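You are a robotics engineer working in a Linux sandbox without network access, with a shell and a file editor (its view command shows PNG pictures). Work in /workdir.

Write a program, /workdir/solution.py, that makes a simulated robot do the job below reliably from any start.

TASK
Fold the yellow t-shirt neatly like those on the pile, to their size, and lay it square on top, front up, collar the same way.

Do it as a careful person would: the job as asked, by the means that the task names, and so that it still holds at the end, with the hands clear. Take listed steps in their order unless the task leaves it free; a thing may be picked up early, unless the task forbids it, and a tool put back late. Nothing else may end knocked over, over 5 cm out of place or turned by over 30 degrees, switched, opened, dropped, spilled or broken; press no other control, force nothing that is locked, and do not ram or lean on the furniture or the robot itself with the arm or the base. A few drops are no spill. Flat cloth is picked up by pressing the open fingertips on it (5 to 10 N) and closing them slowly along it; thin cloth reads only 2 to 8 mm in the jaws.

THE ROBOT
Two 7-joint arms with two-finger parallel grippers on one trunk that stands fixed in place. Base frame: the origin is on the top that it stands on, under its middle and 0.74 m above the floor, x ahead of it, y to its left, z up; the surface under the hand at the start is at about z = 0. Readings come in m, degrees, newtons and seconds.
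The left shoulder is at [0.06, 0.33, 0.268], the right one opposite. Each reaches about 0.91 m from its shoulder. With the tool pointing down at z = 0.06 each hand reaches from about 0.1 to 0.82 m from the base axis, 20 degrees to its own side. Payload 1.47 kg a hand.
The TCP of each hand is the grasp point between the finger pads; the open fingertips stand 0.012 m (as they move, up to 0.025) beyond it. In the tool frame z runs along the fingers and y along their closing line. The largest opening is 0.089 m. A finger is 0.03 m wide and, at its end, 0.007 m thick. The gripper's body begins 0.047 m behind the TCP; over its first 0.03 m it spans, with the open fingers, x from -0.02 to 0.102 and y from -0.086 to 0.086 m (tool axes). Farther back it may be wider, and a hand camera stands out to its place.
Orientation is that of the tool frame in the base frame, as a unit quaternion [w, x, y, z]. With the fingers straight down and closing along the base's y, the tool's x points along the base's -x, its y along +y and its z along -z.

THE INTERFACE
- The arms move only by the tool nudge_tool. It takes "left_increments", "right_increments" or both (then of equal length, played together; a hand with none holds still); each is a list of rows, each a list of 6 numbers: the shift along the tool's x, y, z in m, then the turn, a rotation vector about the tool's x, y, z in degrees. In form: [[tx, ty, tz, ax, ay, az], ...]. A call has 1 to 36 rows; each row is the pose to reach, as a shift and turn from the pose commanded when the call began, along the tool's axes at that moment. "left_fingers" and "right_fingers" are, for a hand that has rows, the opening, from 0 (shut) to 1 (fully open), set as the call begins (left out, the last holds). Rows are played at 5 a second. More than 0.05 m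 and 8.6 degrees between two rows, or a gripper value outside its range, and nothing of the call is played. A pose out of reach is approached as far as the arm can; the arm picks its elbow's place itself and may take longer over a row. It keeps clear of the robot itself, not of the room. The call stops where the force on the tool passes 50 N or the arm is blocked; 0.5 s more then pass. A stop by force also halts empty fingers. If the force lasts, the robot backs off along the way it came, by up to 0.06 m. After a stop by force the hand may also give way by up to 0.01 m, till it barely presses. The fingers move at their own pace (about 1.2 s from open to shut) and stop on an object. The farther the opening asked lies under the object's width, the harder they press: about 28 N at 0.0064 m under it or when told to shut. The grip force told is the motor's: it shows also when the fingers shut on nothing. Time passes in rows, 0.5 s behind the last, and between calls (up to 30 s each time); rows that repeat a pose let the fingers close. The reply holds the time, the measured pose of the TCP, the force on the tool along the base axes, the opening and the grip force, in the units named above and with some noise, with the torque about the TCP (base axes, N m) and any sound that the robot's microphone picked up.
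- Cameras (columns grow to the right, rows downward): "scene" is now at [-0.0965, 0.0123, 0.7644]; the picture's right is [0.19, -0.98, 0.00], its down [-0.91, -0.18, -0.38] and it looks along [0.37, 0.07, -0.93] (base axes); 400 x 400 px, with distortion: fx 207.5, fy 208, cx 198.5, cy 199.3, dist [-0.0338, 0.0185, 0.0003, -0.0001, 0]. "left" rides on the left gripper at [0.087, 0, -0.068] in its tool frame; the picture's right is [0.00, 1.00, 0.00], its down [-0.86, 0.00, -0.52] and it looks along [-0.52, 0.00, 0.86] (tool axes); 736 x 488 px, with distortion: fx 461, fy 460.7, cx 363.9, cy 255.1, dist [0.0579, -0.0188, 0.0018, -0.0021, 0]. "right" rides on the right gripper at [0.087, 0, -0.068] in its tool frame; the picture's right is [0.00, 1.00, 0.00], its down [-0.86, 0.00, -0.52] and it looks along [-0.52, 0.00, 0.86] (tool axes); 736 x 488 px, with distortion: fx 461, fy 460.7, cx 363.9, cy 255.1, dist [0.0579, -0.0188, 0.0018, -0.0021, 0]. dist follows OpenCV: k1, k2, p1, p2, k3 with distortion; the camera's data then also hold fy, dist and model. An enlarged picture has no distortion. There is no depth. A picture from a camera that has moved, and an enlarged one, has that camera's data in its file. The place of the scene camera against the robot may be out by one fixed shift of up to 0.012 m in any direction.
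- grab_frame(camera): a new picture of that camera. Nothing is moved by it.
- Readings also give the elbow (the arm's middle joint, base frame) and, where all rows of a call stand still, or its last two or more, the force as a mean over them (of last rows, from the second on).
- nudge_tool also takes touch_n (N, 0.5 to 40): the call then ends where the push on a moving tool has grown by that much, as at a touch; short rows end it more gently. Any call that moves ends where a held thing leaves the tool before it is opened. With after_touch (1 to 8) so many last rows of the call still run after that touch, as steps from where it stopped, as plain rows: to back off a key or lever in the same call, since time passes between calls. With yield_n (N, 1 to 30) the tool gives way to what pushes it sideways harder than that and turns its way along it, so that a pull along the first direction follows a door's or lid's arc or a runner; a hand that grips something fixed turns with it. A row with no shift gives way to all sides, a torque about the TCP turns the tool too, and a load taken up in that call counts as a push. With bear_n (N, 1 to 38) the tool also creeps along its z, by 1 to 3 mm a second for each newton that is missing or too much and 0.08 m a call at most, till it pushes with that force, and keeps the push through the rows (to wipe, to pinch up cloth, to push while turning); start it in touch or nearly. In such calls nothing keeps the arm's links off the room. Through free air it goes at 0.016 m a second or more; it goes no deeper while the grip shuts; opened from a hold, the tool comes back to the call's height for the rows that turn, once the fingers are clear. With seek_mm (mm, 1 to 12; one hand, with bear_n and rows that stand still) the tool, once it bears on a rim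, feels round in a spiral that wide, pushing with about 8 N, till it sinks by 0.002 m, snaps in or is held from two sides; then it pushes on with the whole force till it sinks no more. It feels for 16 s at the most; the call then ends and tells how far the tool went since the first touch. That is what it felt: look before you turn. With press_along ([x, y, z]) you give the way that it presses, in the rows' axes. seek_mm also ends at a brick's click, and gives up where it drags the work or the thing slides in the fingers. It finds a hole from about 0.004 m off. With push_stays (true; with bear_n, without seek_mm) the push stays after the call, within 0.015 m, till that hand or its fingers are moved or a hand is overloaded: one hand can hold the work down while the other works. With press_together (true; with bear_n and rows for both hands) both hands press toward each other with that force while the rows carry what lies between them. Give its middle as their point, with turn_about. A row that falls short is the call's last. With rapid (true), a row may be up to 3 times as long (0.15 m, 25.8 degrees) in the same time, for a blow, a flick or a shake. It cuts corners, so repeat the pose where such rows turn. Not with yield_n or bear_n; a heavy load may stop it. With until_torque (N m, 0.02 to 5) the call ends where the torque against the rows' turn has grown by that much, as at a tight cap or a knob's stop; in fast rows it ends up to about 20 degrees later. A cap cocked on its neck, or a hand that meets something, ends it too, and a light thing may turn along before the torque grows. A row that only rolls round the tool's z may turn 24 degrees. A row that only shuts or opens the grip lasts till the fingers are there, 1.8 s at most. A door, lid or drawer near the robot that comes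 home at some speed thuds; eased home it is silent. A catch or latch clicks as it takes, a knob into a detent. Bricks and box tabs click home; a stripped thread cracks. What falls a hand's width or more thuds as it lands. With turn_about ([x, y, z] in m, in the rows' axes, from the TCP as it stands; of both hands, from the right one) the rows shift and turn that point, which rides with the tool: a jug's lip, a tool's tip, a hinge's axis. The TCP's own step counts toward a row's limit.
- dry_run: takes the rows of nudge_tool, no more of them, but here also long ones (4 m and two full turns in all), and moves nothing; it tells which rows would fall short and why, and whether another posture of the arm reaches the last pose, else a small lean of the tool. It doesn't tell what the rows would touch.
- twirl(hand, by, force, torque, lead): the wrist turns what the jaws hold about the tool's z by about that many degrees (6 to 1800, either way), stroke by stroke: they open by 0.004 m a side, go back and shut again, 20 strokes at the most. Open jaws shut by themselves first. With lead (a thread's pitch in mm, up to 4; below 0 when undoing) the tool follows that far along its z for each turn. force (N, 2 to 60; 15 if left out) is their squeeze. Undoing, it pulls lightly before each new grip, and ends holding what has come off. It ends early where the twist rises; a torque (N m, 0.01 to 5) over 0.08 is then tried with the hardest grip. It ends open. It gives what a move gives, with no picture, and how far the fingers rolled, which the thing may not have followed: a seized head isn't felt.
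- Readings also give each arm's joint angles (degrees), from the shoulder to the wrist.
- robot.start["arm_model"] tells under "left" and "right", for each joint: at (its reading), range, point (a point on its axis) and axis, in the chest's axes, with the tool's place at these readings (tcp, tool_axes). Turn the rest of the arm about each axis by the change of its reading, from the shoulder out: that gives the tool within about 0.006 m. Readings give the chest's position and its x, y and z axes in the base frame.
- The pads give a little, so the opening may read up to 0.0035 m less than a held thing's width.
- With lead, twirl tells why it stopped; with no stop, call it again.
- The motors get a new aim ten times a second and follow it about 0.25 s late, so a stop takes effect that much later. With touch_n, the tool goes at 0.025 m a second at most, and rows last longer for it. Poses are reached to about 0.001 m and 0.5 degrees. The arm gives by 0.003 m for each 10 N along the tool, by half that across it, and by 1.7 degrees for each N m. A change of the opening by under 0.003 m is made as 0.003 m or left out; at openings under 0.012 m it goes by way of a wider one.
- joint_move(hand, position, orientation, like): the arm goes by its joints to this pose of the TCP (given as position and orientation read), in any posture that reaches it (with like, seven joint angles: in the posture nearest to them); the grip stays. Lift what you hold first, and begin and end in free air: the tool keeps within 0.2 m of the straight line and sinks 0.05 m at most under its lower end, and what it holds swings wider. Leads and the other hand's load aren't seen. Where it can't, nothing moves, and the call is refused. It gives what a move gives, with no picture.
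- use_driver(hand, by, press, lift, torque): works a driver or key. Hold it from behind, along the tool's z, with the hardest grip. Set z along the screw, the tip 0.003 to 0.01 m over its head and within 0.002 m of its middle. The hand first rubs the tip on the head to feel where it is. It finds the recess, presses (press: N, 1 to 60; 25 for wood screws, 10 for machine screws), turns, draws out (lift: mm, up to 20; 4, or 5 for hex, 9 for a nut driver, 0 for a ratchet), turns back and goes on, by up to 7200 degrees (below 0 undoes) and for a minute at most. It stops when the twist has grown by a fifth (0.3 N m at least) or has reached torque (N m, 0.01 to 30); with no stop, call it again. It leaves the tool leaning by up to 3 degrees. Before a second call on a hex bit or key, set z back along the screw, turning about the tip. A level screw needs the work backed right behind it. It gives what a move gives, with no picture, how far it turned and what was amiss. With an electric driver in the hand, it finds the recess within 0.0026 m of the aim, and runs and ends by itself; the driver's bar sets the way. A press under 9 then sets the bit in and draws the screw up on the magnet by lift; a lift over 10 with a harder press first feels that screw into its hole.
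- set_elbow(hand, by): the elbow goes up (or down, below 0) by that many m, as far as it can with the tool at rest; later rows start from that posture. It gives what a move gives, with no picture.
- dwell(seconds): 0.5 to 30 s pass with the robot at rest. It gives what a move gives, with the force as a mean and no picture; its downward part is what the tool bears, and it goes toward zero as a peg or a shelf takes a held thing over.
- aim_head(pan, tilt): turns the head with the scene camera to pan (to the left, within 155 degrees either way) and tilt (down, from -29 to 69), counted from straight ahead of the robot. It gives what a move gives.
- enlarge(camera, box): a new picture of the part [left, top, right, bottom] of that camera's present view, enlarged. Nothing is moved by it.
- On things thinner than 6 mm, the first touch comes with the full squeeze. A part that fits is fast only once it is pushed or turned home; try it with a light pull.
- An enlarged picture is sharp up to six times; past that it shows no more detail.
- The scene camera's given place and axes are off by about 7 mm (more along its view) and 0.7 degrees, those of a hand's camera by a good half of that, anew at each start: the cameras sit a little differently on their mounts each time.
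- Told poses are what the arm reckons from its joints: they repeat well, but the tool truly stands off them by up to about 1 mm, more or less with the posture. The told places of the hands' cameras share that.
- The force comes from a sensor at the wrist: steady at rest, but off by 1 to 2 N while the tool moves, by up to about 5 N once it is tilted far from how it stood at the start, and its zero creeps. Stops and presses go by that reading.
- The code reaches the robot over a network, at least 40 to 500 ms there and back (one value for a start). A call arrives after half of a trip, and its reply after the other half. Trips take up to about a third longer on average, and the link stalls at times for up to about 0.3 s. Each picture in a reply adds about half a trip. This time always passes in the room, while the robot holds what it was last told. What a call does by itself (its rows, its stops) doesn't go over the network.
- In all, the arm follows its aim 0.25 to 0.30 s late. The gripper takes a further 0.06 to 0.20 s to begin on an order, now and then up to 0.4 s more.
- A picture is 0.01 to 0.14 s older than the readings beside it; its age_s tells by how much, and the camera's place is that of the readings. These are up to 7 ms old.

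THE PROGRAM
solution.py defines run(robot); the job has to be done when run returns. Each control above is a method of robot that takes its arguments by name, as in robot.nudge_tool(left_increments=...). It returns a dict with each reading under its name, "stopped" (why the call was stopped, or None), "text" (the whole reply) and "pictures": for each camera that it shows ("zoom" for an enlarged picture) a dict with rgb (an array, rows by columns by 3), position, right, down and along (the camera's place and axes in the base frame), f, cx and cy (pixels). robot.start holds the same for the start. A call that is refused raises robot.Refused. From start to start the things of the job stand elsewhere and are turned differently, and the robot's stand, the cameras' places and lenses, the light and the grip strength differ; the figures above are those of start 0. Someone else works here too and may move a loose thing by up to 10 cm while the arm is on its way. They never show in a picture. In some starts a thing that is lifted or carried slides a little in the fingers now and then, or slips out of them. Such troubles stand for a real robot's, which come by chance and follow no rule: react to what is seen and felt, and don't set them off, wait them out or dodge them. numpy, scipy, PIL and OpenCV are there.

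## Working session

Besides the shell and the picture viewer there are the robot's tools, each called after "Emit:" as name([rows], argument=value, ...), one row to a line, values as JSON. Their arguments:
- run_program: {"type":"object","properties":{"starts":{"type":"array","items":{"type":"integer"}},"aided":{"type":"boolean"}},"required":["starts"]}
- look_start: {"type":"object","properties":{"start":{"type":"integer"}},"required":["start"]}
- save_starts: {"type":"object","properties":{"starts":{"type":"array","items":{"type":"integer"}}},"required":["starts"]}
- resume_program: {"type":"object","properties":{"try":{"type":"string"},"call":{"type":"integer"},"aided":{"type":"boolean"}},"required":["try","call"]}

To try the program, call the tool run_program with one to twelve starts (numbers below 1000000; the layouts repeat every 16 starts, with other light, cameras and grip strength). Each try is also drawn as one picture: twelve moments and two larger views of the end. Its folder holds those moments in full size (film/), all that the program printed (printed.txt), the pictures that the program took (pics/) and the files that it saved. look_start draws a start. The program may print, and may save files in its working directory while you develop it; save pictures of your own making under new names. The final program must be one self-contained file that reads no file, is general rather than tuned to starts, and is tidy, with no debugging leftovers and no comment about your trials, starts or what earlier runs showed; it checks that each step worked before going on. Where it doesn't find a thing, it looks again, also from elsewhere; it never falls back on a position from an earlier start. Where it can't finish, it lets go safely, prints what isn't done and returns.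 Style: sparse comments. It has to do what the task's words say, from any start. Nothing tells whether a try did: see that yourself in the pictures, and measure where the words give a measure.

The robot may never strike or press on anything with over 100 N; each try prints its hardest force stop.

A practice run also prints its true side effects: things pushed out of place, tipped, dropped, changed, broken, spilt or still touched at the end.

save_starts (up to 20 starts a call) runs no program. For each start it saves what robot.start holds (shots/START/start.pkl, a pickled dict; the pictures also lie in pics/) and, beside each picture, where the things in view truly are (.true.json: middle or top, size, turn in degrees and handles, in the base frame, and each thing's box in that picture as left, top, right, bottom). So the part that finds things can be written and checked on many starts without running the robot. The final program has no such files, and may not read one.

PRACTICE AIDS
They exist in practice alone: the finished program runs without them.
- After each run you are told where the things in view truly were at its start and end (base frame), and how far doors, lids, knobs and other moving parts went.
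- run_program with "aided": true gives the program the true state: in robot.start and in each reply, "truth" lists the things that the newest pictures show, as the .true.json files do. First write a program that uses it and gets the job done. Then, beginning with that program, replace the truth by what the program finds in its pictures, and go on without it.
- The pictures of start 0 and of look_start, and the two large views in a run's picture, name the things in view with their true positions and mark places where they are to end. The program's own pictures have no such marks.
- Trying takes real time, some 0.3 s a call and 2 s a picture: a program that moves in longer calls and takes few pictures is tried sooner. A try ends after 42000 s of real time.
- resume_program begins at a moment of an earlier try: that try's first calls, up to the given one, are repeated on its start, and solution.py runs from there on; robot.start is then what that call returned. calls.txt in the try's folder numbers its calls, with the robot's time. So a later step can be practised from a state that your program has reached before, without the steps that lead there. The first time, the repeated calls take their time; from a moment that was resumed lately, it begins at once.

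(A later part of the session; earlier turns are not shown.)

```bash
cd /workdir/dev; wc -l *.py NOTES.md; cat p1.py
```

```text
   52 dbg.py
   30 e1.py
   49 e2.py
   27 e3.py
   48 e4.py
   42 e5.py
  112 e6.py
   17 ghost.py
   74 lib0.py
  117 lib1.py
   37 mock.py
   14 mont.py
  244 p1.py
  104 p2.py
  250 p3.py
  189 p4.py
   13 t1.py
   27 t10.py
   19 t11.py
   12 t2.py
    9 t3.py
   60 t4.py
   16 t5.py
   36 t6.py
   26 t7.py
   26 t8.py
   21 t9.py
   22 util.py
    8 NOTES.md
 1701 total
"""Spread the yellow t-shirt face down, fold its sides in, and fold it in half onto the pile."""
import itertools

import cv2
import numpy as np
from scipy import linalg, ndimage, optimize
from scipy.spatial.transform import Rotation

HANDS = ("left", "right")
SIDE = {"left": 1, "right": -1}
BASE = {"left": np.array([0.06, 0.33]), "right": np.array([0.06, -0.33])}
SHOULDER_Z = 0.268
UPPER_ARM, FOREARM = 0.298, 0.351
TIP = 0.0243            # fingertips beyond the TCP, with the jaws nearly shut
WRIST = 0.271           # fingertips to the wrist, along the tool
WRIST_OFFSET = 0.076
MAX_TWIST = 160.0       # of the hand against the arm's direction
OPEN = 0.089

# Balls that stand for the robot's shape: x, y, z and radius.
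HAND_BALLS = np.array([[0, 0, -0.02, 0.022], [0, 0.035, -0.08, 0.028], [0, -0.035, -0.08, 0.028],
                       [0, 0, -0.12, 0.045], [0.082, 0, -0.1, 0.035], [0, 0, -0.19, 0.047], [0, 0, -0.27, 0.055]])
FIXED_BALLS = np.array([[0, 0, z, 0.035] for z in np.arange(0.02, 0.4, 0.06)] + [[-0.08, 0, 0.78, 0.09]]
                       + [[*base, z, r] for base in BASE.values() for z, r in ((0.04, 0.07), (0.15, 0.07), (0.26, 0.09))])


class Trouble(Exception):
    """A step did not work."""


def unit(deg):
    return np.stack([np.cos(np.radians(deg)), np.sin(np.radians(deg))], -1)


def angle(v):
    return np.degrees(np.arctan2(v[..., 1], v[..., 0]))


def wrap(deg, period=360.0):
    return (deg + period / 2) % period - period / 2


def norm(v):
    return np.sqrt(np.sum(np.square(v), -1))


def dot(a, b):
    return np.sum(a * b, -1)


def left_of(v):
    return np.stack([-v[..., 1], v[..., 0]], -1)


def over(x):
    return np.maximum(x, 0)


def joined(*parts):
    """Joins vectors and numbers along the last axis; the first part is a vector."""
    parts = [np.asarray(part, float) for part in parts]
    shape = np.broadcast_shapes(parts[0].shape[:-1], *(part.shape for part in parts[1:]))
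    return np.concatenate([np.broadcast_to(parts[0], shape + parts[0].shape[-1:]),
                           *(np.broadcast_to(part, shape)[..., None] for part in parts[1:])], -1)


def inside(polygon, points):
    """How far the points lie inside a convex polygon; negative outside."""
    edges = np.roll(polygon, -1, 0) - polygon
    normals = left_of(edges) / norm(edges)[:, None] * np.sign(dot(left_of(edges[0]), edges[1]))
    return np.min(points @ normals.T - dot(polygon, normals), -1)


# A pose is [x, y, z of the fingertips, heading of the hand camera, lean of the fingers along x and y].

def axes(poses):
    """The tool's x, y and z axes, as rows."""
    lean = np.radians(poses[..., 4:])
    tilt = norm(lean)
    z = joined(np.sinc(tilt / np.pi)[..., None] * lean, -np.cos(tilt))
    flat = joined(unit(poses[..., 3]), 0)
    x = flat - (dot(flat, z) / (1 - z[..., 2]))[..., None] * (z - (0, 0, 1))
    return np.stack([x, np.cross(z, x), z], -2)


def azimuth(hand, xy):
    return angle(np.asarray(xy)[..., :2] - BASE[hand])


def skeleton(hand, tips, pointing):
    """Elbow and wrist from the shoulder, and by how much the arm is overstretched or the elbow swings back."""
    flange = tips - (*BASE[hand], SHOULDER_Z) - WRIST * pointing
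    out = joined(flange[..., :2] / norm(flange[..., :2])[..., None], 0)
    aside = out - pointing * dot(out, pointing)[..., None]
    wrist = flange - WRIST_OFFSET * aside / norm(aside)[..., None]
    span = norm(wrist)
    rise = np.arctan2(wrist[..., 2], dot(wrist, out)) + np.arccos(
        np.clip((UPPER_ARM ** 2 + span ** 2 - FOREARM ** 2) / (2 * UPPER_ARM * span), -1, 1))
    elbow = UPPER_ARM * joined(out[..., :2] * np.cos(rise)[..., None], np.sin(rise))
    return elbow, wrist, over(span - 0.63) + over(0.125 - span) + over(-0.135 - dot(elbow, out))


def upright(hand, tips, heading):
    """The most upright poses in reach."""
    out = unit(azimuth(hand, tips))
    tilts = np.arange(-36.0, 46.0, 3.0)
    pointing = joined(out[..., None, :] * np.sin(np.radians(tilts))[:, None], -np.cos(np.radians(tilts)))
    strain = skeleton(hand, np.asarray(tips)[..., None, :], pointing)[2]
    tilt = tilts[np.argmin(strain + 2e-4 * abs(tilts), -1)]
    return joined(tips, heading, tilt * out[..., 0], tilt * out[..., 1])


def overlap(a, b):
    """How deep two sets of balls reach into each other."""
    a, b = a[..., :, None, :], b[..., None, :, :]
    return np.max(a[..., 3] + b[..., 3] - norm(a[..., :3] - b[..., :3]), (-1, -2))


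def faults(table, poses):
    """Everything that speaks against these poses of the hands, in metres."""
    found, balls = [], []
    for hand, pose in poses.items():
        frame = axes(pose)
        elbow, wrist, strain = skeleton(hand, pose[..., :3], frame[..., 2, :])
        grip = joined(pose[..., None, :3] + HAND_BALLS[:, :3] @ frame, HAND_BALLS[:, 3])
        links = np.stack([elbow * 0.5] + [elbow + t * (wrist - elbow) for t in (0, 0.25, 0.5, 0.75, 1)], -2)
        balls.append(np.concatenate([grip, joined(links + (*BASE[hand], SHOULDER_Z), 0.06)], -2))
        twist = abs(pose[..., 3] - angle(wrist))
        beyond = np.max(grip[..., 3] - inside(table, grip[..., :2]), -1)
        found += [strain, over(overlap(grip, FIXED_BALLS) + 0.015), 0.003 * over(twist - MAX_TWIST), 0.3 * over(beyond)]
    if len(balls) == 2:
        found.append(over(overlap(*balls) + 0.02))
    return np.stack(found, -1)


def eased(table, wished, still, level):
    """Bends the headings and leans of the paths as far as their faults demand.

    The hands in still stand where they are. With level, the fingertips end at one height.
    """
    hands, start = list(wished), np.stack(list(wished.values()), 1)
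    count, size = len(start), 3 * len(hands)

    def poses(bend):
        bent = start + np.concatenate([0 * bend, bend], -1)
        return {hand: bent[..., k, :] for k, hand in enumerate(hands)}

    def errors(bend):
        paths = poses(bend)
        rest = {hand: np.broadcast_to(pose, bend.shape[:-2] + (6,)) for hand, pose in still.items()}
        tilts = [dot(path[..., 4:], left_of(unit(path[..., 3]))) for path in paths.values()]
        return joined(1000 * faults(table, {**paths, **rest}), *(5 * level * (np.arange(count) == count - 1) * t for t in tilts))

    if abs(errors(np.zeros((count, len(hands), 3)))).max() < 1:
        return wished
    smooth = np.kron(np.vstack([0.1 * np.eye(count), 0.4 * (np.eye(count) - np.eye(count, k=-1))]), np.eye(size))

    def residuals(x):
        return np.concatenate([errors(x.reshape(count, -1, 3)).ravel(), smooth @ x])

    def slopes(x):
        tries = errors(x.reshape(count, -1, 3) + 0.2 * np.eye(size + 1, size).reshape(size + 1, 1, -1, 3))
        return np.vstack([linalg.block_diag(*np.moveaxis(tries[:-1] - tries[-1], 0, -1) / 0.2), smooth])

    best = optimize.least_squares(residuals, np.zeros(count * size), slopes, x_scale=10, ftol=2e-3, max_nfev=30)
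    return poses(best.x.reshape(count, -1, 3))


def stepped(now, goals, step, turn):
    """Cuts the hands' ways from now through their goals into rows of limited size."""
    keys = np.stack([np.vstack([now[hand], *way]) for hand, way in goals.items()], 1)
    rows = []
    for a, b in zip(keys, keys[1:]):
        tilt = np.radians(np.maximum(norm(a[:, 4:]), norm(b[:, 4:])))
        swing = norm((b - a)[:, 3:]) * np.sqrt(1 + np.sin(tilt / 2))
        count = max(1, int(np.ceil(max(norm((b - a)[:, :3]).max() / step, swing.max() / turn))))
        rows += list(np.linspace(a, b, count + 1)[1:])
    return dict(zip(goals, np.moveaxis(rows, 1, 0)))


class Arms:
    """Moves the two hands through poses in the base frame."""

    def __init__(self, robot, table):
        self.robot = robot
        self.table = table
        self.state = robot.start

    def call(self, name, **args):
        reply = getattr(self.robot, name)(**args)
        if "left_position" in reply:
            self.state = reply
        return reply

    def frame(self, hand):
        w, x, y, z = self.state[hand + "_orientation"]
        return np.array(self.state[hand + "_position"]), Rotation.from_quat([x, y, z, w])

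    def pose(self, hand):
        tcp, turn = self.frame(hand)
        axis = turn.apply([0, 0, 1])
        lean = axis[:2] / max(norm(axis[:2]), 1e-9) * np.degrees(np.arccos(np.clip(-axis[2], -1, 1)))
        erect = Rotation.from_rotvec([-lean[1], lean[0], 0], degrees=True) * turn
        rough = azimuth(hand, tcp) + SIDE[hand] * self.state[hand + "_joint angles"][6]
        heading = rough + wrap(angle(erect.apply([1, 0, 0])) - rough)
        return np.array([*(tcp + TIP * axis), heading, *lean])

    def width(self, hand):
        return self.state[hand + "_width"]

    def force(self, hand):
        return np.array(self.state[hand + "_force"])

    def play(self, paths, opening=None, **options):
        """Runs one pose a row. Returns why the robot stopped, or None."""
        for first in range(0, max(map(len, paths.values())), 36):
            args = dict(options)
            for hand, path in paths.items():
                tcp, turn = self.frame(hand)
                path = path[first:first + 36]
                frames = axes(path)
                shifts = turn.inv().apply(path[:, :3] - TIP * frames[:, 2] - tcp)
                turns = (turn.inv() * Rotation.from_matrix(frames.transpose(0, 2, 1))).as_rotvec(degrees=True)
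                args[hand + "_increments"] = np.hstack([shifts, turns]).tolist()
                if opening is not None:
                    args[hand + "_fingers"] = opening / OPEN
            stopped = self.call("nudge_tool", **args)["stopped"]
            if stopped:
                return stopped
        return None

    def move(self, goals, opening=None, step=0.045, level=False, **options):
        """Takes each hand through its list of poses, in step with the other."""
        now = {hand: self.pose(hand) for hand in HANDS}
        still = {hand: now[hand] for hand in HANDS if hand not in goals}
        paths = eased(self.table, stepped(now, goals, step, 6.5), still, level)
        return self.play(stepped(now, paths, 0.046, 8.2), opening, **options)

    def stay(self, hands, rows, opening=None, **options):
        for hand in hands:
            options[hand + "_increments"] = [[0.0] * 6] * rows
            if opening is not None:
                options[hand + "_fingers"] = opening / OPEN
        return self.call("nudge_tool", **options)["stopped"]
```

```bash
cd /workdir/dev; cat p2.py p3.py
```

```text
def project(camera, points):
    turn = np.array([camera["right"], camera["down"], camera["along"]])
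    x, y, z = np.moveaxis((points - np.asarray(camera["position"])) @ turn.T, -1, 0)
    x, y = x / np.maximum(z, 1e-3), y / np.maximum(z, 1e-3)
    if camera.get("dist") is not None:
        k1, k2, p1, p2, k3 = camera["dist"]
        r2 = np.minimum(x * x + y * y, 3.0)
        scale = 1 + k1 * r2 + k2 * r2 ** 2 + k3 * r2 ** 3
        x, y = (x * scale + 2 * p1 * x * y + p2 * (r2 + 2 * x * x),
                y * scale + p1 * (r2 + 2 * y * y) + 2 * p2 * x * y)
    return np.stack([camera["f"] * x + camera["cx"], camera.get("fy", camera["f"]) * y + camera["cy"]], -1)


def corrected(camera, fix):
    turn = Rotation.from_rotvec(fix[3:])
    return {**camera, "position": camera["position"] + fix[:3],
            **{name: turn.apply(camera[name]) for name in ("right", "down", "along")}}


def sample(picture, points):
    uv = project(picture, points).astype(np.float32)
    return cv2.remap(picture["rgb"], uv[..., 0], uv[..., 1], cv2.INTER_LINEAR)


def tint(rgb):
    """Logarithms of red over green, blue over green, and green."""
    log = np.log(cv2.GaussianBlur(rgb.astype(np.float32), (0, 0), 0.7) + 4)
    return np.stack([log[..., 0] - log[..., 1], log[..., 2] - log[..., 1], log[..., 1]], -1)


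def disc(radius):
    return cv2.getStructuringElement(cv2.MORPH_ELLIPSE, (2 * radius + 1,) * 2)


def opened(mask, radius):
    return cv2.morphologyEx(mask.astype(np.uint8), cv2.MORPH_OPEN, disc(radius)) > 0


def closed(mask, radius):
    return cv2.morphologyEx(mask.astype(np.uint8), cv2.MORPH_CLOSE, disc(radius)) > 0


def largest(mask):
    labels, count = ndimage.label(mask)
    return labels == 1 + np.argmax(np.bincount(labels.ravel())[1:]) if count else mask


class Grid:
    """A square raster on the table: rows run along x, columns along y."""

    def __init__(self, centre, half, cell):
        self.cell = cell
        self.origin = np.asarray(centre, float) - half
        self.size = int(round(2 * half / cell))
        self.xy = self.origin + cell * np.moveaxis(np.indices((self.size,) * 2), 0, -1)

    def draw(self, polygon):
        mask = np.zeros((self.size,) * 2, np.uint8)
        corners = np.round((polygon - self.origin)[:, ::-1] / self.cell * 16).astype(np.int32)
        return cv2.fillPoly(mask, [corners], 1, shift=4) > 0

    def outline(self, mask):
        contours, _ = cv2.findContours(mask.astype(np.uint8), cv2.RETR_EXTERNAL, cv2.CHAIN_APPROX_NONE)
        return self.origin + self.cell * max(contours, key=len)[:, 0, ::-1]

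    def read(self, values, points):
        index = np.moveaxis((points - self.origin) / self.cell, -1, 0)
        return ndimage.map_coordinates(values, index, order=1, mode="nearest")


def find_table(picture):
    """The table top's corners and its tint."""
    grid = Grid((0.25, 0.0), 1.0, 0.005)
    colour = tint(sample(picture, joined(grid.xy, 0)))
    wood = np.median(colour[np.all(abs(grid.xy - (0.32, 0)) < (0.2, 0.3), -1)], 0)
    smooth = cv2.GaussianBlur(colour, (0, 0), 1.0)
    edge = np.sqrt(sum(np.sum(g ** 2, -1) for g in np.gradient(smooth, axis=(0, 1))))
    top = largest(opened(np.all(abs(colour - wood) < (0.08, 0.1, 0.45), -1) & (edge < 0.025), 3))
    centre, size, turn = cv2.minAreaRect(grid.xy[top].astype(np.float32))
    return cv2.boxPoints((centre, (size[0] + 0.015, size[1] + 0.015), turn)).astype(float), wood


def find_tips(picture, pose):
    """Where an edge of the shut fingertips is, where the picture shows it, and how well it matches."""
    across, along = np.meshgrid(0.0005 * np.arange(-120, 121), 0.0005 * np.arange(-150, 91))
    points = pose[:3] + joined([-0.007], across, along) @ axes(pose)
    light = sample(picture, points).max(-1).astype(np.float32)
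    dark = -np.clip(light / max(np.percentile(light, 70), 1), 0.35, 0.7)
    y, z = across[90:166, 80:161], along[90:166, 80:161]
    shape = (abs(y) < 0.006) & (z < 0) | (abs(y) < 0.013) & (z < -0.0125)
    score = cv2.matchTemplate(dark.astype(np.float32), shape.astype(np.float32), cv2.TM_CCOEFF_NORMED)
    row, column = np.unravel_index(np.argmax(score), score.shape)
    return points[150, 120], points[row + 60, column + 40], score.max()


def camera_fix(sightings):
    """The shift and turn of the scene camera that explain where the fingertips were seen."""
    def errors(fix):
        misses = [(project(corrected(picture, fix), true) - project(picture, seen)) / picture["f"] / 0.0015
                  for picture, true, seen in sightings]
        return np.concatenate([*misses, fix[:3] / 0.008, fix[3:] / 0.012])
    return optimize.least_squares(errors, np.zeros(6), x_scale=0.01, loss="soft_l1").x


PILE_TOP = 0.042
# Half of the flat shirt's outline: across from its middle line, and down from its neck.
HALF_SHIRT = np.array([(0.054, 0), (0.128, 0.06), (0.23, 0.13), (0.18, 0.205), (0.15, 0.18), (0.15, 0.42)])
SHIRT = np.vstack([HALF_SHIRT, HALF_SHIRT[::-1] * (-1, 1)])
LENGTH = 0.42
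DRAG = 0.04             # cloth is pulled this much farther than it is long, to draw out creases
SQUARE = np.array([(1, 1), (1, -1), (-1, -1), (-1, 1)])


class Frame:
    """Places on a shirt: across to the left of its collar's direction, and down from its neck."""

    def __init__(self, neck, heading):
        self.neck, self.heading = np.asarray(neck, float), heading
        self.up = unit(heading)
        self.across = left_of(self.up)

    def at(self, across, down):
        return self.neck + np.asarray(across)[..., None] * self.across - np.asarray(down)[..., None] * self.up

    def local(self, points):
        return dot(points - self.neck, self.across), dot(self.neck - points, self.up)


class Pile(Frame):
    def __init__(self, neck, heading, width, length):
        super().__init__(neck, heading)
        self.width, self.length = width, length
        self.corners = self.at(SQUARE[:, 0] * width / 2, (1 + SQUARE[:, 1]) * length / 2)


class Cloth:
    """The yellow shirt as seen from above."""

    def __init__(self, grid, mask, colour):
        self.grid, self.mask, self.colour = grid, mask, colour
        self.points = grid.xy[mask]
        self.outline = grid.outline(mask)
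        self.centre = self.points.mean(0)
        self.area = len(self.points) * grid.cell ** 2
        self.distance = grid.cell * (ndimage.distance_transform_edt(~mask) - ndimage.distance_transform_edt(mask))

    def inward(self, point, reach=0.03):
        way = self.points[norm(self.points - point) < reach].mean(0) - point
        return way / norm(way)

    def farthest(self, way):
        return self.outline[np.argmax(self.outline @ way)]

    def gaps(self, points):
        """How far the points lie outside the outline; negative inside."""
        return self.grid.read(self.distance, points)

    def fit(self, guess, shape):
        """The frame near the guess in which the shape lies best on the outline."""
        rim = np.concatenate(np.linspace(shape, np.roll(shape, -1, 0), 6, endpoint=False)).T
        x = [*guess.neck, guess.heading]
        for scale in (0.02, 0.005):
            x = optimize.least_squares(lambda x: self.gaps(Frame(x[:2], x[2]).at(*rim)), x, loss="cauchy", f_scale=scale,
                                       x_scale=(0.01, 0.01, 3)).x
        return Frame(x[:2], x[2])

    def ends(self):
        rim = self.outline[::2]
        return rim[list(np.unravel_index(np.argmax(norm(rim[:, None] - rim)), (len(rim),) * 2))]


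def yellow(colour):
    return (colour[..., 1] < -0.28) & (colour[..., 0] > -0.1)


def blue(colour):
    return (colour[..., 1] > 0.35) & (colour[..., 0] < -0.25) & (colour[..., 1] + 0.35 * colour[..., 0] > 0.2)


def red(colour):
    return colour[..., 0] > 0.4


def white(colour):
    return (colour[..., 1] > 0.1) & (colour[..., 2] > 0.05) & (colour[..., 0] > -0.22)


class Eyes:
    """Finds the table, the pile and the shirt with the scene camera."""

    def __init__(self, arms):
        self.arms = arms
        self.fix = np.zeros(6)
        self.scene = self.wood = None

    def look(self):
        self.scene = corrected(self.arms.call("grab_frame", camera="scene")["pictures"]["scene"], self.fix)

    def zoom(self, points):
        uv = project(self.scene, points)
        limit = np.array(self.scene["rgb"].shape[1::-1]) - 1
        half = np.clip(np.ptp(uv, axis=0).max() / 2, 33, limit.min() / 2)
        middle = np.clip((uv.min(0) + uv.max(0)) / 2, half, limit - half)
        box = [int(v) for v in (*(middle - half), *(middle + half))]
        return corrected(self.arms.call("enlarge", camera="scene", box=box)["pictures"]["zoom"], self.fix)

    def colours(self, picture, grid, z):
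        return tint(sample(picture, joined(grid.xy, z))) - self.wood

    def close_up(self, test, z):
        """A fine raster round the largest patch on the table that passes the test, and its colours."""
        coarse = Grid(self.arms.table.mean(0), 0.8, 0.005)
        patch = largest(opened(test(self.colours(self.scene, coarse, z)) & coarse.draw(self.arms.table), 1))
        if patch.sum() * coarse.cell ** 2 < 0.008:
            raise Trouble(f"the {test.__name__} shirt is not in sight")
        low, high = coarse.xy[patch].min(0) - 0.04, coarse.xy[patch].max(0) + 0.04
        grid = Grid((low + high) / 2, max(high - low) / 2, 0.0015)
        hull = coarse.outline(cv2.dilate(patch.astype(np.uint8), disc(8)))
        return grid, self.colours(self.zoom(joined(hull, z)), grid, z)

    def pile(self):
        grid, colour = self.close_up(blue, PILE_TOP - 0.006)
        top = ndimage.binary_fill_holes(largest(opened(blue(colour), 2)))
        inner = cv2.erode(top.astype(np.uint8), disc(10)) > 0
        sails, hull = opened(white(colour) & inner, 1), opened(red(colour) & inner, 1)
        if not (sails.any() and hull.any()):
            raise Trouble("the front of the pile's top shirt is hidden")
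        rough = angle(grid.xy[sails].mean(0) - grid.xy[hull].mean(0))
        rim = grid.outline(top)

        def box(heading):
            across, down = Frame((0, 0), heading).local(rim)
            return np.percentile(across, [4, 96]), np.percentile(down, [0.5, 96])

        heading = min(rough + np.arange(-15, 15, 0.5), key=lambda h: np.prod(np.ptp(box(h), axis=1)))
        across, down = box(heading)
        return Pile(Frame((0, 0), heading).at(across.mean(), down[0]), wrap(heading), np.ptp(across), np.ptp(down))

    def cloth(self, z=0.004):
        grid, colour = self.close_up(yellow, z)
        mask = opened(yellow(colour) & grid.draw(self.arms.table), 1)
        return Cloth(grid, ndimage.binary_fill_holes(largest(closed(mask, 3))), colour)

    def carved(self, cloth, hand):
        """Takes away what the hand's camera shows to be bare table, so that raised folds do not widen the outline."""
        rgb = sample(self.arms.call("grab_frame", camera=hand)["pictures"][hand], joined(cloth.grid.xy, 0.004))
        colour, lit = tint(rgb), rgb.max(-1) > 50
        if (lit & ~cloth.mask).sum() < 1000:
            return cloth
        colour -= np.median(colour[lit & ~cloth.mask], 0)
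        bare = lit & np.all(abs(colour - (0, 0, -0.25)) < (0.12, 0.2, 0.5), -1)
        bare = cv2.erode(largest(opened(bare, 2)).astype(np.uint8), disc(2)) > 0
        return Cloth(cloth.grid, largest(opened(cloth.mask & ~bare, 2)), cloth.colour)


def pair(middle, turn, width, z):
    """Fingertips of both hands. At a turn of 0 the left hand is straight to the left of the right one."""
    return {hand: joined(middle + SIDE[hand] * width / 2 * unit(turn + 90), z) for hand in HANDS}


def turn_of(tips):
    return wrap(angle(tips["left"] - tips["right"]) - 90)


def within_twist(hand, tips, heading):
    way = azimuth(hand, tips)
    return way + np.clip(heading - way, -MAX_TWIST, MAX_TWIST)


def awkward(table, tips, pinch=False):
    """How hard it is to have the fingertips there, in metres."""
    poses = {hand: upright(hand, at, azimuth(hand, at)) for hand, at in tips.items()}
    lean = sum(norm(pose[..., 4:]) for pose in poses.values())
    cost = faults(table, poses).sum(-1)
    for hand, pose in poses.items():
        wish = turn_of(tips) + 90 * SIDE[hand] if len(tips) == 2 else pose[..., 3] - 90 * SIDE[hand]
        pose[..., 3] = within_twist(hand, pose, wish)
    comfort = sum(over(abs(norm(at[..., :2] - BASE[hand]) - 0.43) - 0.17) for hand, at in tips.items())
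    return np.minimum(cost, faults(table, poses).sum(-1)) + (8e-4 if pinch else 1e-4) * lean + 0.02 * comfort


def crowding(table, pile, points):
    """How far cloth at these points would come too near the table's edge, the pile or the robot."""
    posts = np.array([BASE["left"], BASE["right"], (0.02, 0)])
    room = np.min([inside(table, points), -inside(pile.corners, points) - 0.01, points[..., 0] - 0.04,
                   norm(points[..., None, :] - posts).min(-1) - 0.07], (0, -1))
    return 2 * over(0.012 - room) + 0.15 * over(0.05 - room)


def placements(table, pile, footprint):
    """Frames in which the footprint (across, down) fits on the table, and their crowding."""
    x, y, heading = np.mgrid[0.06:0.8:0.02, -0.6:0.61:0.02, -180:180:10].reshape(3, -1)
    keep = inside(table, joined(x[:, None], y)) > -0.05
    neck, heading = joined(x[:, None], y)[keep], heading[keep]
    cost = crowding(table, pile, Frame(neck[:, None], heading[:, None]).at(*footprint.T))
    best = np.argsort(cost)[:max(np.sum(cost < 0.02), 300)]
    return Frame(neck[best], heading[best]), cost[best]


def filled(polygon):
    """Points along the polygon's outline and inside it."""
    rim = np.concatenate(np.linspace(polygon, np.roll(polygon, -1, 0), 3, endpoint=False))
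    return np.concatenate([rim, (rim[::3] + polygon.mean(0)) / 2, [polygon.mean(0)]])


def both_hands(frame, facing, across, down, z):
    return {hand: joined(frame.at(facing * SIDE[hand] * across, down), z) for hand in HANDS}


def either_way(table, *keys):
    """The cost of taking two points through these places, with the better choice of hands."""
    return np.minimum(*(sum(awkward(table, dict(zip(hands, key)), k == 0) for k, key in enumerate(keys))
                        for hands in (HANDS, HANDS[::-1])))


def plan_folding(table, pile, facing):
    """Where to spread the shirt. With a facing of 1, the left hand works on the side to the left of the collar."""
    frame, cost = placements(table, pile, filled(SHIRT))
    keep = abs(wrap(frame.heading + 90 * (facing - 1))) <= 120
    frame, cost = Frame(frame.neck[keep], frame.heading[keep]), cost[keep]
    for across, down, z, pinch in ((0.13, 0, 0.4, False), (0.13, 0.4, 0.01, False), (0.075, 0.04, 0, True)):
        cost = cost + awkward(table, both_hands(frame, facing, across, down, z), pinch)
    best = np.argsort(cost)[:1500]
    frame, cost = Frame(frame.neck[best], frame.heading[best]), cost[best]
    for side in (1, -1):
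        start, end = ([joined(frame.at(side * across, down), 0.005) for across, down in key]
                      for key in (((0.2, 0.16), (0.135, 0.4)), ((-0.01, 0.16), (0.055, 0.4))))
        single = sum(np.minimum(*(awkward(table, {hand: a}, True) + awkward(table, {hand: b}) for hand in HANDS))
                     for a, b in zip(start, end))
        cost = cost + np.minimum(either_way(table, start, end), single + 0.03)
    best = np.argmin(cost)
    return Frame(frame.neck[best], frame.heading[best]), cost[best]


def plan_drape(table, pile, near, width, drop):
    """Where to lay cloth that hangs from both hands so that its free corners can be picked up next.

    The frame's neck is where the hands end, and its heading is the way they travel.
    """
    footprint = np.array([(width / 2, -0.02), (0.16, drop), (-0.16, drop), (-width / 2, -0.02)])
    frame, crowded = placements(table, pile, filled(footprint))
    choices = []
    for facing in (1, -1):
        keep = abs(wrap(frame.heading + 90 * (facing - 1))) <= 70
        part, cost = Frame(frame.neck[keep], frame.heading[keep]), crowded[keep]
        for across, down, z, pinch in ((width / 2, 0, 0.01, False), (width / 2, drop + DRAG, drop, False), (0.14, drop - 0.02, 0, True)):
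            cost = cost + awkward(table, both_hands(part, facing, across, down, z), pinch)
        cost = cost + 0.01 * norm(part.at(0, drop / 2) - near)
        if keep.any():
            best = np.argmin(cost)
            choices.append((Frame(part.neck[best], part.heading[best]), facing, cost[best]))
    return min(choices, key=lambda choice: choice[2])
```

```bash
cd /workdir/dev; cat p4.py dbg.py e6.py ghost.py
```

```text
def choose_headings(table, keys, wishes, turns=None):
    """Headings for a pinch at the first key, near the wished ones or their opposites, that suit the later keys too."""
    hands = list(keys[0])
    bends = np.array([0, -20, 20, -45, 45, 90])
    picks = np.array(list(itertools.product(range(2 * len(bends)), repeat=len(hands)))).T
    cost, headings = 0, {}
    for hand, pick in zip(hands, picks):
        way = azimuth(hand, keys[0][hand])
        headings[hand] = way + wrap(wishes[hand] + np.hstack([bends, bends + 180])[pick] - way)
        cost = cost + 3e-4 * abs(bends[pick % len(bends)]) + 1e-5 * abs(headings[hand] - way)
    for k, key in enumerate(keys):
        poses = {}
        for hand in hands:
            wish = headings[hand] + (0 if turns is None else turns[k] - turns[0])
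            poses[hand] = upright(hand, key[hand], within_twist(hand, key[hand], wish))
            cost = cost + 2e-4 * abs(poses[hand][:, 3] - wish)
            if k == 0:
                cost = cost + 2e-3 * abs(dot(poses[hand][:, 4:], left_of(unit(wish))))
        cost = cost + faults(table, poses).sum(-1) * (2 if k == 0 else 0.5)
    best = np.argmin(cost)
    return {hand: headings[hand][best] for hand in hands}


class Worker:
    """The steps of the job."""

    def __init__(self, robot):
        table, wood = find_table(robot.start["pictures"]["scene"])
        self.arms = Arms(robot, table)
        self.eyes = Eyes(self.arms)
        self.eyes.wood = wood
        self.pile = None
        self.held = {}

    @property
    def table(self):
        return self.arms.table

    def go(self, goals, **options):
        stopped = self.arms.move(goals, **options)
        miss = max(norm(self.arms.pose(hand)[:3] - way[-1][:3]) for hand, way in goals.items())
        if miss > 0.02:
            raise Trouble(f"a hand fell short by {miss:.2f} m: {stopped}")

    def park(self, opening=None):
        """Takes the hands up and out of the camera's way."""
        goals = {}
        for hand in HANDS:
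            ways = -SIDE[hand] * np.arange(0, 60, 5)
            spots = BASE[hand] + 0.34 * unit(ways)
            best = np.argmax(np.minimum(inside(self.table, spots), 0.15))
            pose = self.arms.pose(hand)
            pose[2] = max(pose[2], min(pose[2] + 0.1, 0.2))
            heading = np.clip(pose[3], ways[best] - 90, ways[best] + 90)
            goals[hand] = [pose, joined(spots[best], 0.33, heading, 0, 0)]
        self.go(goals, opening=opening)

    def look(self):
        self.eyes.look()
        self.pile = self.eyes.pile()
        return self.eyes.cloth()

    def set_up(self):
        """Finds the table, and the scene camera's true place from where it sees the fingertips."""
        self.arms.call("aim_head", pan=0, tilt=60)
        self.park(opening=0)
        self.eyes.look()
        eye, middle, sightings = self.eyes.scene["position"][:2], self.table.mean(0), []
        for x, y in ((0.46, 0.28), (0.24, 0.13), (0.42, 0.12)):
            goals = {}
            for hand in HANDS:
                spots = np.linspace((x, SIDE[hand] * y), middle, 20)
                spot = spots[np.argmax(np.minimum(inside(self.table, spots), 0.16))]
                goals[hand] = [joined(spot, 0.14, angle(spot - eye), *(-25 * unit(angle(spot - eye))))]
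            self.arms.move(goals)
            for hand in HANDS:
                pose = self.arms.pose(hand)
                picture = self.eyes.zoom(pose[None, :3])
                *points, match = find_tips(picture, pose)
                if match > 0.85:
                    sightings.append((picture, *points))
            if len(sightings) >= 4:
                break
        self.eyes.fix = camera_fix(sightings)
        self.park(opening=OPEN)
        self.eyes.look()
        self.arms.table, self.eyes.wood = find_table(self.eyes.scene)

    def look_behind(self, cloth):
        """Looks back at the cloth from its far side with a hand's camera."""
        way = angle(cloth.centre - self.eyes.scene["position"][:2])
        views = [(hand, upright(hand, joined(cloth.centre + 0.12 * unit(way + turn), 0.27), way + turn), turn)
                 for hand in HANDS for turn in (0, -30, 30)]
        hand, pose, _ = min(views, key=lambda v: faults(self.table, {v[0]: v[1]}).sum() + 1e-4 * abs(v[2])
                            + 1e-3 * norm(v[1][4:]) + 0.01 * norm(v[1][:2] - BASE[v[0]]))
        self.go({hand: [pose]}, opening=OPEN)
        return self.eyes.carved(cloth, hand)

    def pinch(self, tips, headings, opening=0.03, hover=0.1, lean=None):
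        """Presses the open fingertips on the cloth and shuts them. The tips' z is just above the cloth."""
        arms = self.arms
        still = {hand: arms.pose(hand) for hand in HANDS if hand not in tips}
        low = {hand: joined(at, headings[hand], *(lean or {}).get(hand, (0, 0)))[None] for hand, at in tips.items()}
        low = {hand: path[0] for hand, path in eased(self.table, low, still, True).items()}
        above = {hand: pose + (0, 0, hover, 0, 0, 0) for hand, pose in low.items()}
        self.go({hand: [above[hand]] for hand in tips}, opening=opening)
        self.go({hand: [low[hand]] for hand in tips}, level=True, step=0.035)
        for _ in range(3):
            arms.stay(tips, 3, bear_n=6)
            if min(arms.force(hand)[2] for hand in tips) > 3.5:
                break
        arms.stay(tips, 1, 0, bear_n=6)
        turn = turn_of(tips) if len(tips) == 2 else 0
        self.held = {hand: arms.pose(hand)[3] - turn for hand in tips}
        self.check_hold()

    def check_hold(self):
        if any(self.arms.width(hand) < 0.001 for hand in self.held):
            raise Trouble("the cloth is not in the fingers")

    def carry(self, keys, lean=None, follow=True, **options):
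        """Takes the held cloth through the fingertip places. The hands turn with the line between them."""
        goals = {hand: [] for hand in self.held}
        for k, key in enumerate(keys):
            for hand, offset in self.held.items():
                heading = offset + turn_of(key) if follow else self.arms.pose(hand)[3]
                tilt = (0, 0) if lean is None else lean[k]
                goals[hand].append(joined(key[hand], within_twist(hand, key[hand], heading), *tilt))
        if "touch_n" in options:
            self.arms.move(goals, **options)
        else:
            self.go(goals, **options)
        self.check_hold()

    def let_go(self, back=(0, 0, 0), opening=0.05):
        hands, self.held = list(self.held), {}
        self.arms.stay(hands, 1, opening)
        if np.any(back):
            self.arms.move({hand: [self.arms.pose(hand) + (*back, 0, 0, 0)] for hand in hands}, step=0.02)
        self.park()

    def tips(self):
        return {hand: self.arms.pose(hand)[:3] for hand in self.held}

    def drape(self, corners, cloth, inset, frame, facing, span, drop):
        """Lifts the cloth by two corners, draws it taut and lays it so that the hands end at the frame's neck."""
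        inward = [cloth.inward(corner) for corner in corners]
        spots = [joined(corner + inset * way, 0.012) for corner, way in zip(corners, inward)]
        order = (0, 1) if abs(turn_of(dict(zip(HANDS, spots)))) < 90 else (1, 0)
        tips = {hand: spots[k] for hand, k in zip(HANDS, order)}
        width = norm(spots[0] - spots[1])

        def line(width, down, z):
            return both_hands(frame, facing, width / 2, down, z)

        keys = [tips, line(span, drop + DRAG, drop), line(span, 0, 0.01)]
        wishes = {hand: angle(inward[k]) for hand, k in zip(HANDS, order)}
        self.pinch(tips, choose_headings(self.table, keys, wishes, [turn_of(key) for key in keys]), hover=0.12)
        middle = (spots[0] + spots[1])[:2] / 2
        high = drop + 0.07
        self.carry([pair(middle, turn_of(tips), width - 0.01, 0.6 * drop), line(width - 0.01, drop / 2, high)])
        self.carry([line(span + 0.08, drop / 2, high)], touch_n=2.5)
        width = norm(np.subtract(*self.tips().values())) - 0.01
        self.hanging()
        self.carry([line(width, drop + DRAG, drop + 0.03), line(width, 0.05 + DRAG, 0.065), line(width, 0, 0.012)])
        self.let_go()
        return width

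    def hanging(self):
        pass

    def flip(self, frame, side, half, spots, wishes, slack, tilt):
        """Turns the cloth at the spots over the fold line, half the folded width from the shirt's middle."""
        phases = np.radians([0, 40, 75, 110, 145, 180])
        arcs = []
        for spot, give in zip(spots, slack):
            across, down = frame.local(spot)
            reach = side * across - half
            arcs.append(joined(frame.at(side * (half + give / 2 + (reach - give / 2) * np.cos(phases)), down),
                               0.012 + 0.005 * phases / np.pi + 0.65 * reach * np.sin(phases)))
        choices = [dict(zip(hands, range(len(spots)))) for hands in itertools.permutations(HANDS, len(spots))]
        roles = min(choices, key=lambda r: sum(awkward(self.table, {h: arcs[k][i] for h, k in r.items()}, i == 0) for i in (0, -1)))
        keys = [{hand: arcs[k][i] for hand, k in roles.items()} for i in range(len(phases))]
        self.pinch(keys[0], choose_headings(self.table, [keys[0], keys[-1]], {hand: wishes[k] for hand, k in roles.items()}), hover=0.06)
        out = side * frame.across
        self.carry(keys[1:], lean=[tilt * phase / np.pi * out for phase in phases[1:]], follow=False, step=0.03)
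        self.let_go(back=(*(-0.02 * out), 0.01) if tilt else (0, 0, 0), opening=0.035)


import time, json, pickle, traceback
_LOG = open("log.txt", "w"); _T0 = time.time(); DATA = {"looks": []}
np.set_printoptions(precision=3, suppress=True, linewidth=200)
def log(*a):
    print(*a, file=_LOG, flush=True)
def show(arms, tag):
    s = arms.state
    log("%s t=%.1f real=%.0f %s" % (tag, s["time_s"], time.time() - _T0, (s["stopped"] or "")[:130]))
    for h in HANDS:
        p = arms.pose(h)
        log("   %s %.3f %.3f %.3f h%.0f l(%.0f,%.0f) F%s w%.4f g%.0f q%s" % (h[0], *p, s[h + "_force"], s[h + "_width"], s[h + "_grip_force"], [int(q) for q in s[h + "_joint angles"]]))
def truth(state):
    return {t["name"].replace("folded ", "").split()[0]: t for t in state.get("truth", [])}
STARTS = {(257,192):0,(288,33):1,(373,3):2,(288,-124):3,(245,-19):4,(357,56):5,(294,-147):6,(196,-92):7,(304,-205):8,(211,-178):9,(281,13):10,(306,-14):11,(267,-53):12,(208,156):13,(288,-153):14,(291,259):15}
def which(state):
    c = truth(state)["yellow"]["centre"]
    return min(STARTS.items(), key=lambda kv: abs(kv[0][0] - c[0] * 1000) + abs(kv[0][1] - c[1] * 1000))[1]
_call, _play = Arms.call, Arms.play
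def call(self, name, **args):
    reply = _call(self, name, **args)
    self.n = getattr(self, "n", 0) + 1
    if "truth" in reply and reply["truth"]: self.truth = truth(reply)
    if name == "nudge_tool":
        show(self, "#%d %s rows=%d" % (self.n, {k: round(v, 2) for k, v in args.items() if not k.endswith("increments")}, len(args.get("left_increments") or args.get("right_increments"))))
    return reply
def play(self, paths, opening=None, **options):
    count = len(next(iter(paths.values())))
    f = faults(self.table, {h: paths[h] if h in paths else np.tile(self.pose(h), (count, 1)) for h in HANDS}).max(0)
    if f.max() > 0.004: log("   FAULTS", f)
    out = _play(self, paths, opening, **options)
    for h, p in paths.items():
        e = self.pose(h) - p[-1]
        if "touch_n" not in options and (norm(e[:3]) > 0.005 or norm(e[3:]) > 3): log("   SHORT", h, e, self.state.get("text", "")[:300].replace("\n", " | "))
    return out
Arms.call, Arms.play = call, play
def keep(w, tag, picture=None, cloth=None, **more):
    Y = getattr(w.arms, "truth", {}).get("yellow")
    log("==", tag, "call", w.arms.n, Y, more)
    DATA["looks"].append(dict(tag=tag, picture=picture, truth=getattr(w.arms, "truth", None), fix=w.eyes.fix, wood=w.eyes.wood, table=w.table, scene=w.eyes.scene, outline=None if cloth is None else cloth.outline, **more))
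    pickle.dump(DATA, open("data.pkl", "wb"))
_zoom = Eyes.zoom
def zoom(self, points):
    self.last = _zoom(self, points)
    return self.last
Eyes.zoom = zoom
def snap(w, tag="hang"):
    P = np.array([w.arms.pose(h)[:3] for h in HANDS]); m = P.mean(0)
    pts = np.vstack([joined(m[:2] + 0.2 * SQUARE, 0), P + (0, 0, 0.03)])
    keep(w, tag, w.eyes.zoom(pts))
Worker.hanging = snap

#        hem pinch, tilt, hands, last stage, extra shoulder lay
VAR = {1: ("bis", 0, 2, "S1", 0), 2: ("edge", 30, 2, "S1", 0), 3: ("along", 30, 2, "P", 0), 4: ("along", 0, 2, "S2", 0),
       5: ("bis", 30, 2, "S1", 1), 6: ("bis", 30, 2, "P", 0), 7: ("along", 30, 2, "S2", 0), 0: ("edge", 0, 2, "S1", 0),
       8: ("along", 30, 2, "P", 0), 9: ("bis", 30, 2, "S2", 0), 10: ("along", 30, 2, "S2", 0), 11: ("edge", 30, 2, "P", 0),
       12: ("bis", 30, 2, "S1", 0), 13: ("bis", 30, 2, "S1", 0), 14: ("along", 30, 2, "S1", 0), 15: ("along", 30, 2, "P", 0)}
HALF = 0.088
STRIP = np.array([(0.054, 0), (HALF, 0.028), (HALF, 0.42), (-HALF, 0.42), (-HALF, 0.028), (-0.054, 0)])

def see(w, tag, frame=None, shape=None):
    if GHOST and frame is not None:
        g = Grid(frame.at(0, 0.2), 0.4, 0.0015)
        return Cloth(g, g.draw(frame.at(*shape.T)), None)
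    cloth = w.look()
    keep(w, tag, w.eyes.last, cloth, pile=(w.pile.neck, w.pile.heading, w.pile.width, w.pile.length), frame=None if frame is None else (frame.neck, frame.heading))
    return cloth

def job(w, n):
    hemv, tilt, _, last, extra = VAR[n]
    w.set_up()
    cloth = see(w, "start")
    facing = 1 if abs(w.pile.heading) > 90 else -1
    F, cost = plan_folding(w.table, w.pile, facing)
    G, f, cost2 = plan_drape(w.table, w.pile, cloth.centre, 0.42, 0.28)
    log("plans", F.neck, F.heading, cost, G.neck, G.heading, f, cost2)
    cloth = w.look_behind(cloth)
    keep(w, "carved", w.eyes.last, cloth, ends=cloth.ends())
    w.drape(cloth.ends(), cloth, 0.015, G, f, 0.42, 0.29)
    cloth = see(w, "cuffs laid", G, np.array([(.21, -.02), (.15, .28), (-.15, .28), (-.21, -.02)]))
    corners = [cloth.farthest(-G.up + s * 0.7 * G.across) for s in (1, -1)]
    F, cost = plan_folding(w.table, w.pile, facing)
    log("corners", corners)
    w.drape(corners, cloth, 0.022, Frame(F.at(0, 0.385), F.heading + 180), -facing, 0.26, 0.385)
    cloth = see(w, "hem laid", F, SHIRT)
    E = cloth.fit(F, SHIRT)
    if extra:
        corners = [cloth.outline[np.argmin(norm(cloth.outline - E.at(s * 0.115, 0.04)))] for s in (1, -1)]
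        w.drape(corners, cloth, 0.018, Frame(F.at(0, 0.08), F.heading), facing, 0.2, 0.345)
        cloth = see(w, "shoulders laid", F, SHIRT)
        E = cloth.fit(F, SHIRT)
    log("fit", E.neck, E.heading)
    for side in (1, -1):
        u, v = E.local(cloth.outline)
        cuff = cloth.outline[np.argmax(side * u - 10 * over(abs(v - 0.15) - 0.1))]
        hem = cloth.farthest(side * E.across - E.up)
        out = side * E.across
        spot, wish, give = {"bis": (hem + 0.022 * cloth.inward(hem), angle(cloth.inward(hem)), 0.015), "edge": (hem - 0.01 * out + 0.02 * E.up, E.heading, 0.018),
                            "along": (hem - 0.012 * out + 0.025 * E.up, E.heading + 90, 0.012)}[hemv]
        w.flip(E, side, HALF, [cuff + 0.022 * cloth.inward(cuff), spot], [angle(cloth.inward(cuff)), wish], [0.015, give], tilt)
        cloth = see(w, "side %d" % side, E, SHIRT if side == 1 else STRIP)
    E = cloth.fit(E, STRIP)
    u, v = E.local(cloth.points)
    lo, hi = np.percentile(u[abs(v - 0.07) < 0.02], [1, 99])
    E = Frame(E.at((lo + hi) / 2, v[abs(u) < 0.07].min()), E.heading)
    log("strip", E.neck, E.heading, hi - lo)
    P, top = w.pile, PILE_TOP
    across = np.clip((hi - lo) / 2 - 0.017, 0.068, 0.085)
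    if last == "P":
        tips = both_hands(E, facing, 0.068, 0.028, 0.012)
        phases = np.radians([30, 60, 90, 120, 150, 180])
        keys = [both_hands(E, facing, 0.068, 0.215 - 0.182 * np.cos(a), 0.012 + 0.012 * a / np.pi + 0.12 * np.sin(a)) for a in phases]
        w.pinch(tips, choose_headings(w.table, [tips, keys[-1]], {h: E.heading + 90 for h in HANDS}), hover=0.06)
        w.carry(keys, lean=[30 * a / np.pi * E.up for a in phases], step=0.04)
        w.let_go(back=(*(-0.025 * E.up), 0.008), opening=0.035)
        K = Frame(E.at(0, 0.44), E.heading + 180)
        shape = STRIP * (1, 1); shape[2:4, 1] = 0.225
        cloth = see(w, "half", K, shape)
        K = cloth.fit(K, shape)
        tips = both_hands(K, -facing, 0.068, 0.055, 0.03)
        line = lambda s, z: both_hands(P, -facing, 0.068, s, top + z)
        keys = [tips, line(0.245, 0.16), line(0.07, 0.02)]
        w.pinch(tips, choose_headings(w.table, keys, {h: K.heading + 90 for h in HANDS}, [turn_of(k) for k in keys]), opening=0.045, hover=0.06)
        w.carry([both_hands(K, -facing, 0.068, 0.1, 0.2), line(0.17, 0.22)])
        snap(w, "packet hangs")
        P = w.pile
        w.carry([line(0.235, 0.17), line(0.11, 0.05), line(0.075, 0.022)], step=0.03)
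        w.let_go(opening=0.06)
    else:
        hang = 0.365 if last == "S1" else 0.37
        tips = both_hands(E, facing, across, 0.04, 0.016)
        line = lambda s, z: both_hands(P, -facing, across - (0 if last == "S1" else 0.012), s, top + z)
        keys = [tips, line(0.04, hang), line(0.245, 0.16), line(0.055, 0.02)]
        if last == "S2":
            tips = keys[0] = both_hands(E, facing, 0.072, 0.038, 0.016)
            line = lambda s, z: both_hands(P, -facing, 0.066, s, top + z)
        heads = choose_headings(w.table, keys, {h: E.heading + (90 if last == "S1" else 0) for h in HANDS}, [turn_of(k) for k in keys])
        log("heads", heads, E.heading)
        w.pinch(tips, heads, hover=0.06)
        mid = E.at(0, 0.12)
        sep = norm(np.subtract(*line(0, 0).values()))
        w.carry([pair(mid, turn_of(tips), sep, 0.33), pair((mid + P.at(0, 0.06)) / 2, (turn_of(tips) + turn_of(keys[1])) / 2, sep, top + hang + 0.04), line(0.03, hang + 0.035)], step=0.04)
        w.arms.stay(HANDS, 3)
        snap(w, "strip hangs")
        w.carry([line(0.04, hang), line(0.245, 0.165)], step=0.035)
        snap(w, "hem down")
        w.carry([line(0.17, 0.135), line(0.1, 0.075), line(0.055, 0.022)], lean=[-a * P.up for a in (12, 25, 35)], step=0.03)
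        w.let_go(back=(*(0.04 * P.up), 0.004), opening=0.04)
    if not GHOST:
        w.eyes.look()
        keep(w, "end", w.eyes.zoom(joined(P.at(0, 0.11) + 0.17 * SQUARE, 0.05)), pile=(P.neck, P.heading, P.width, P.length))

def run(robot):
    n = which(robot.start)
    w = Worker(robot)
    log("layout", n, VAR[n])
    try:
        job(w, n)
        print("done")
    except Exception as e:
        log(traceback.format_exc()); print("failed", e)
        if not GHOST:
            w.held = dict.fromkeys(HANDS); w.let_go(); see(w, "failed")
GHOST = True
_move, _stay = Arms.move, Arms.stay
def gmove(self, goals, opening=None, step=0.045, level=False, **options):
    if options.pop("touch_n", None):
        a, b = goals["left"][0], goals["right"][0]; d = (a - b)[:2] / norm((a - b)[:2]) * 0.04
        a[:2] -= d; b[:2] += d
    for way in goals.values():
        for p in way: p[2] = max(p[2], FLOOR)
    return _move(self, goals, opening, 0.045, level, **options)
Arms.move = gmove
Arms.stay = lambda self, hands, rows, opening=None, **o: None
Arms.force = lambda self, hand: np.array([0, 0, 6])
Worker.check_hold = lambda self: None
Worker.hanging = lambda self: None
def go(self, goals, **options): self.arms.move(goals, **options)
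Worker.go = go
snap = lambda *a: None
```

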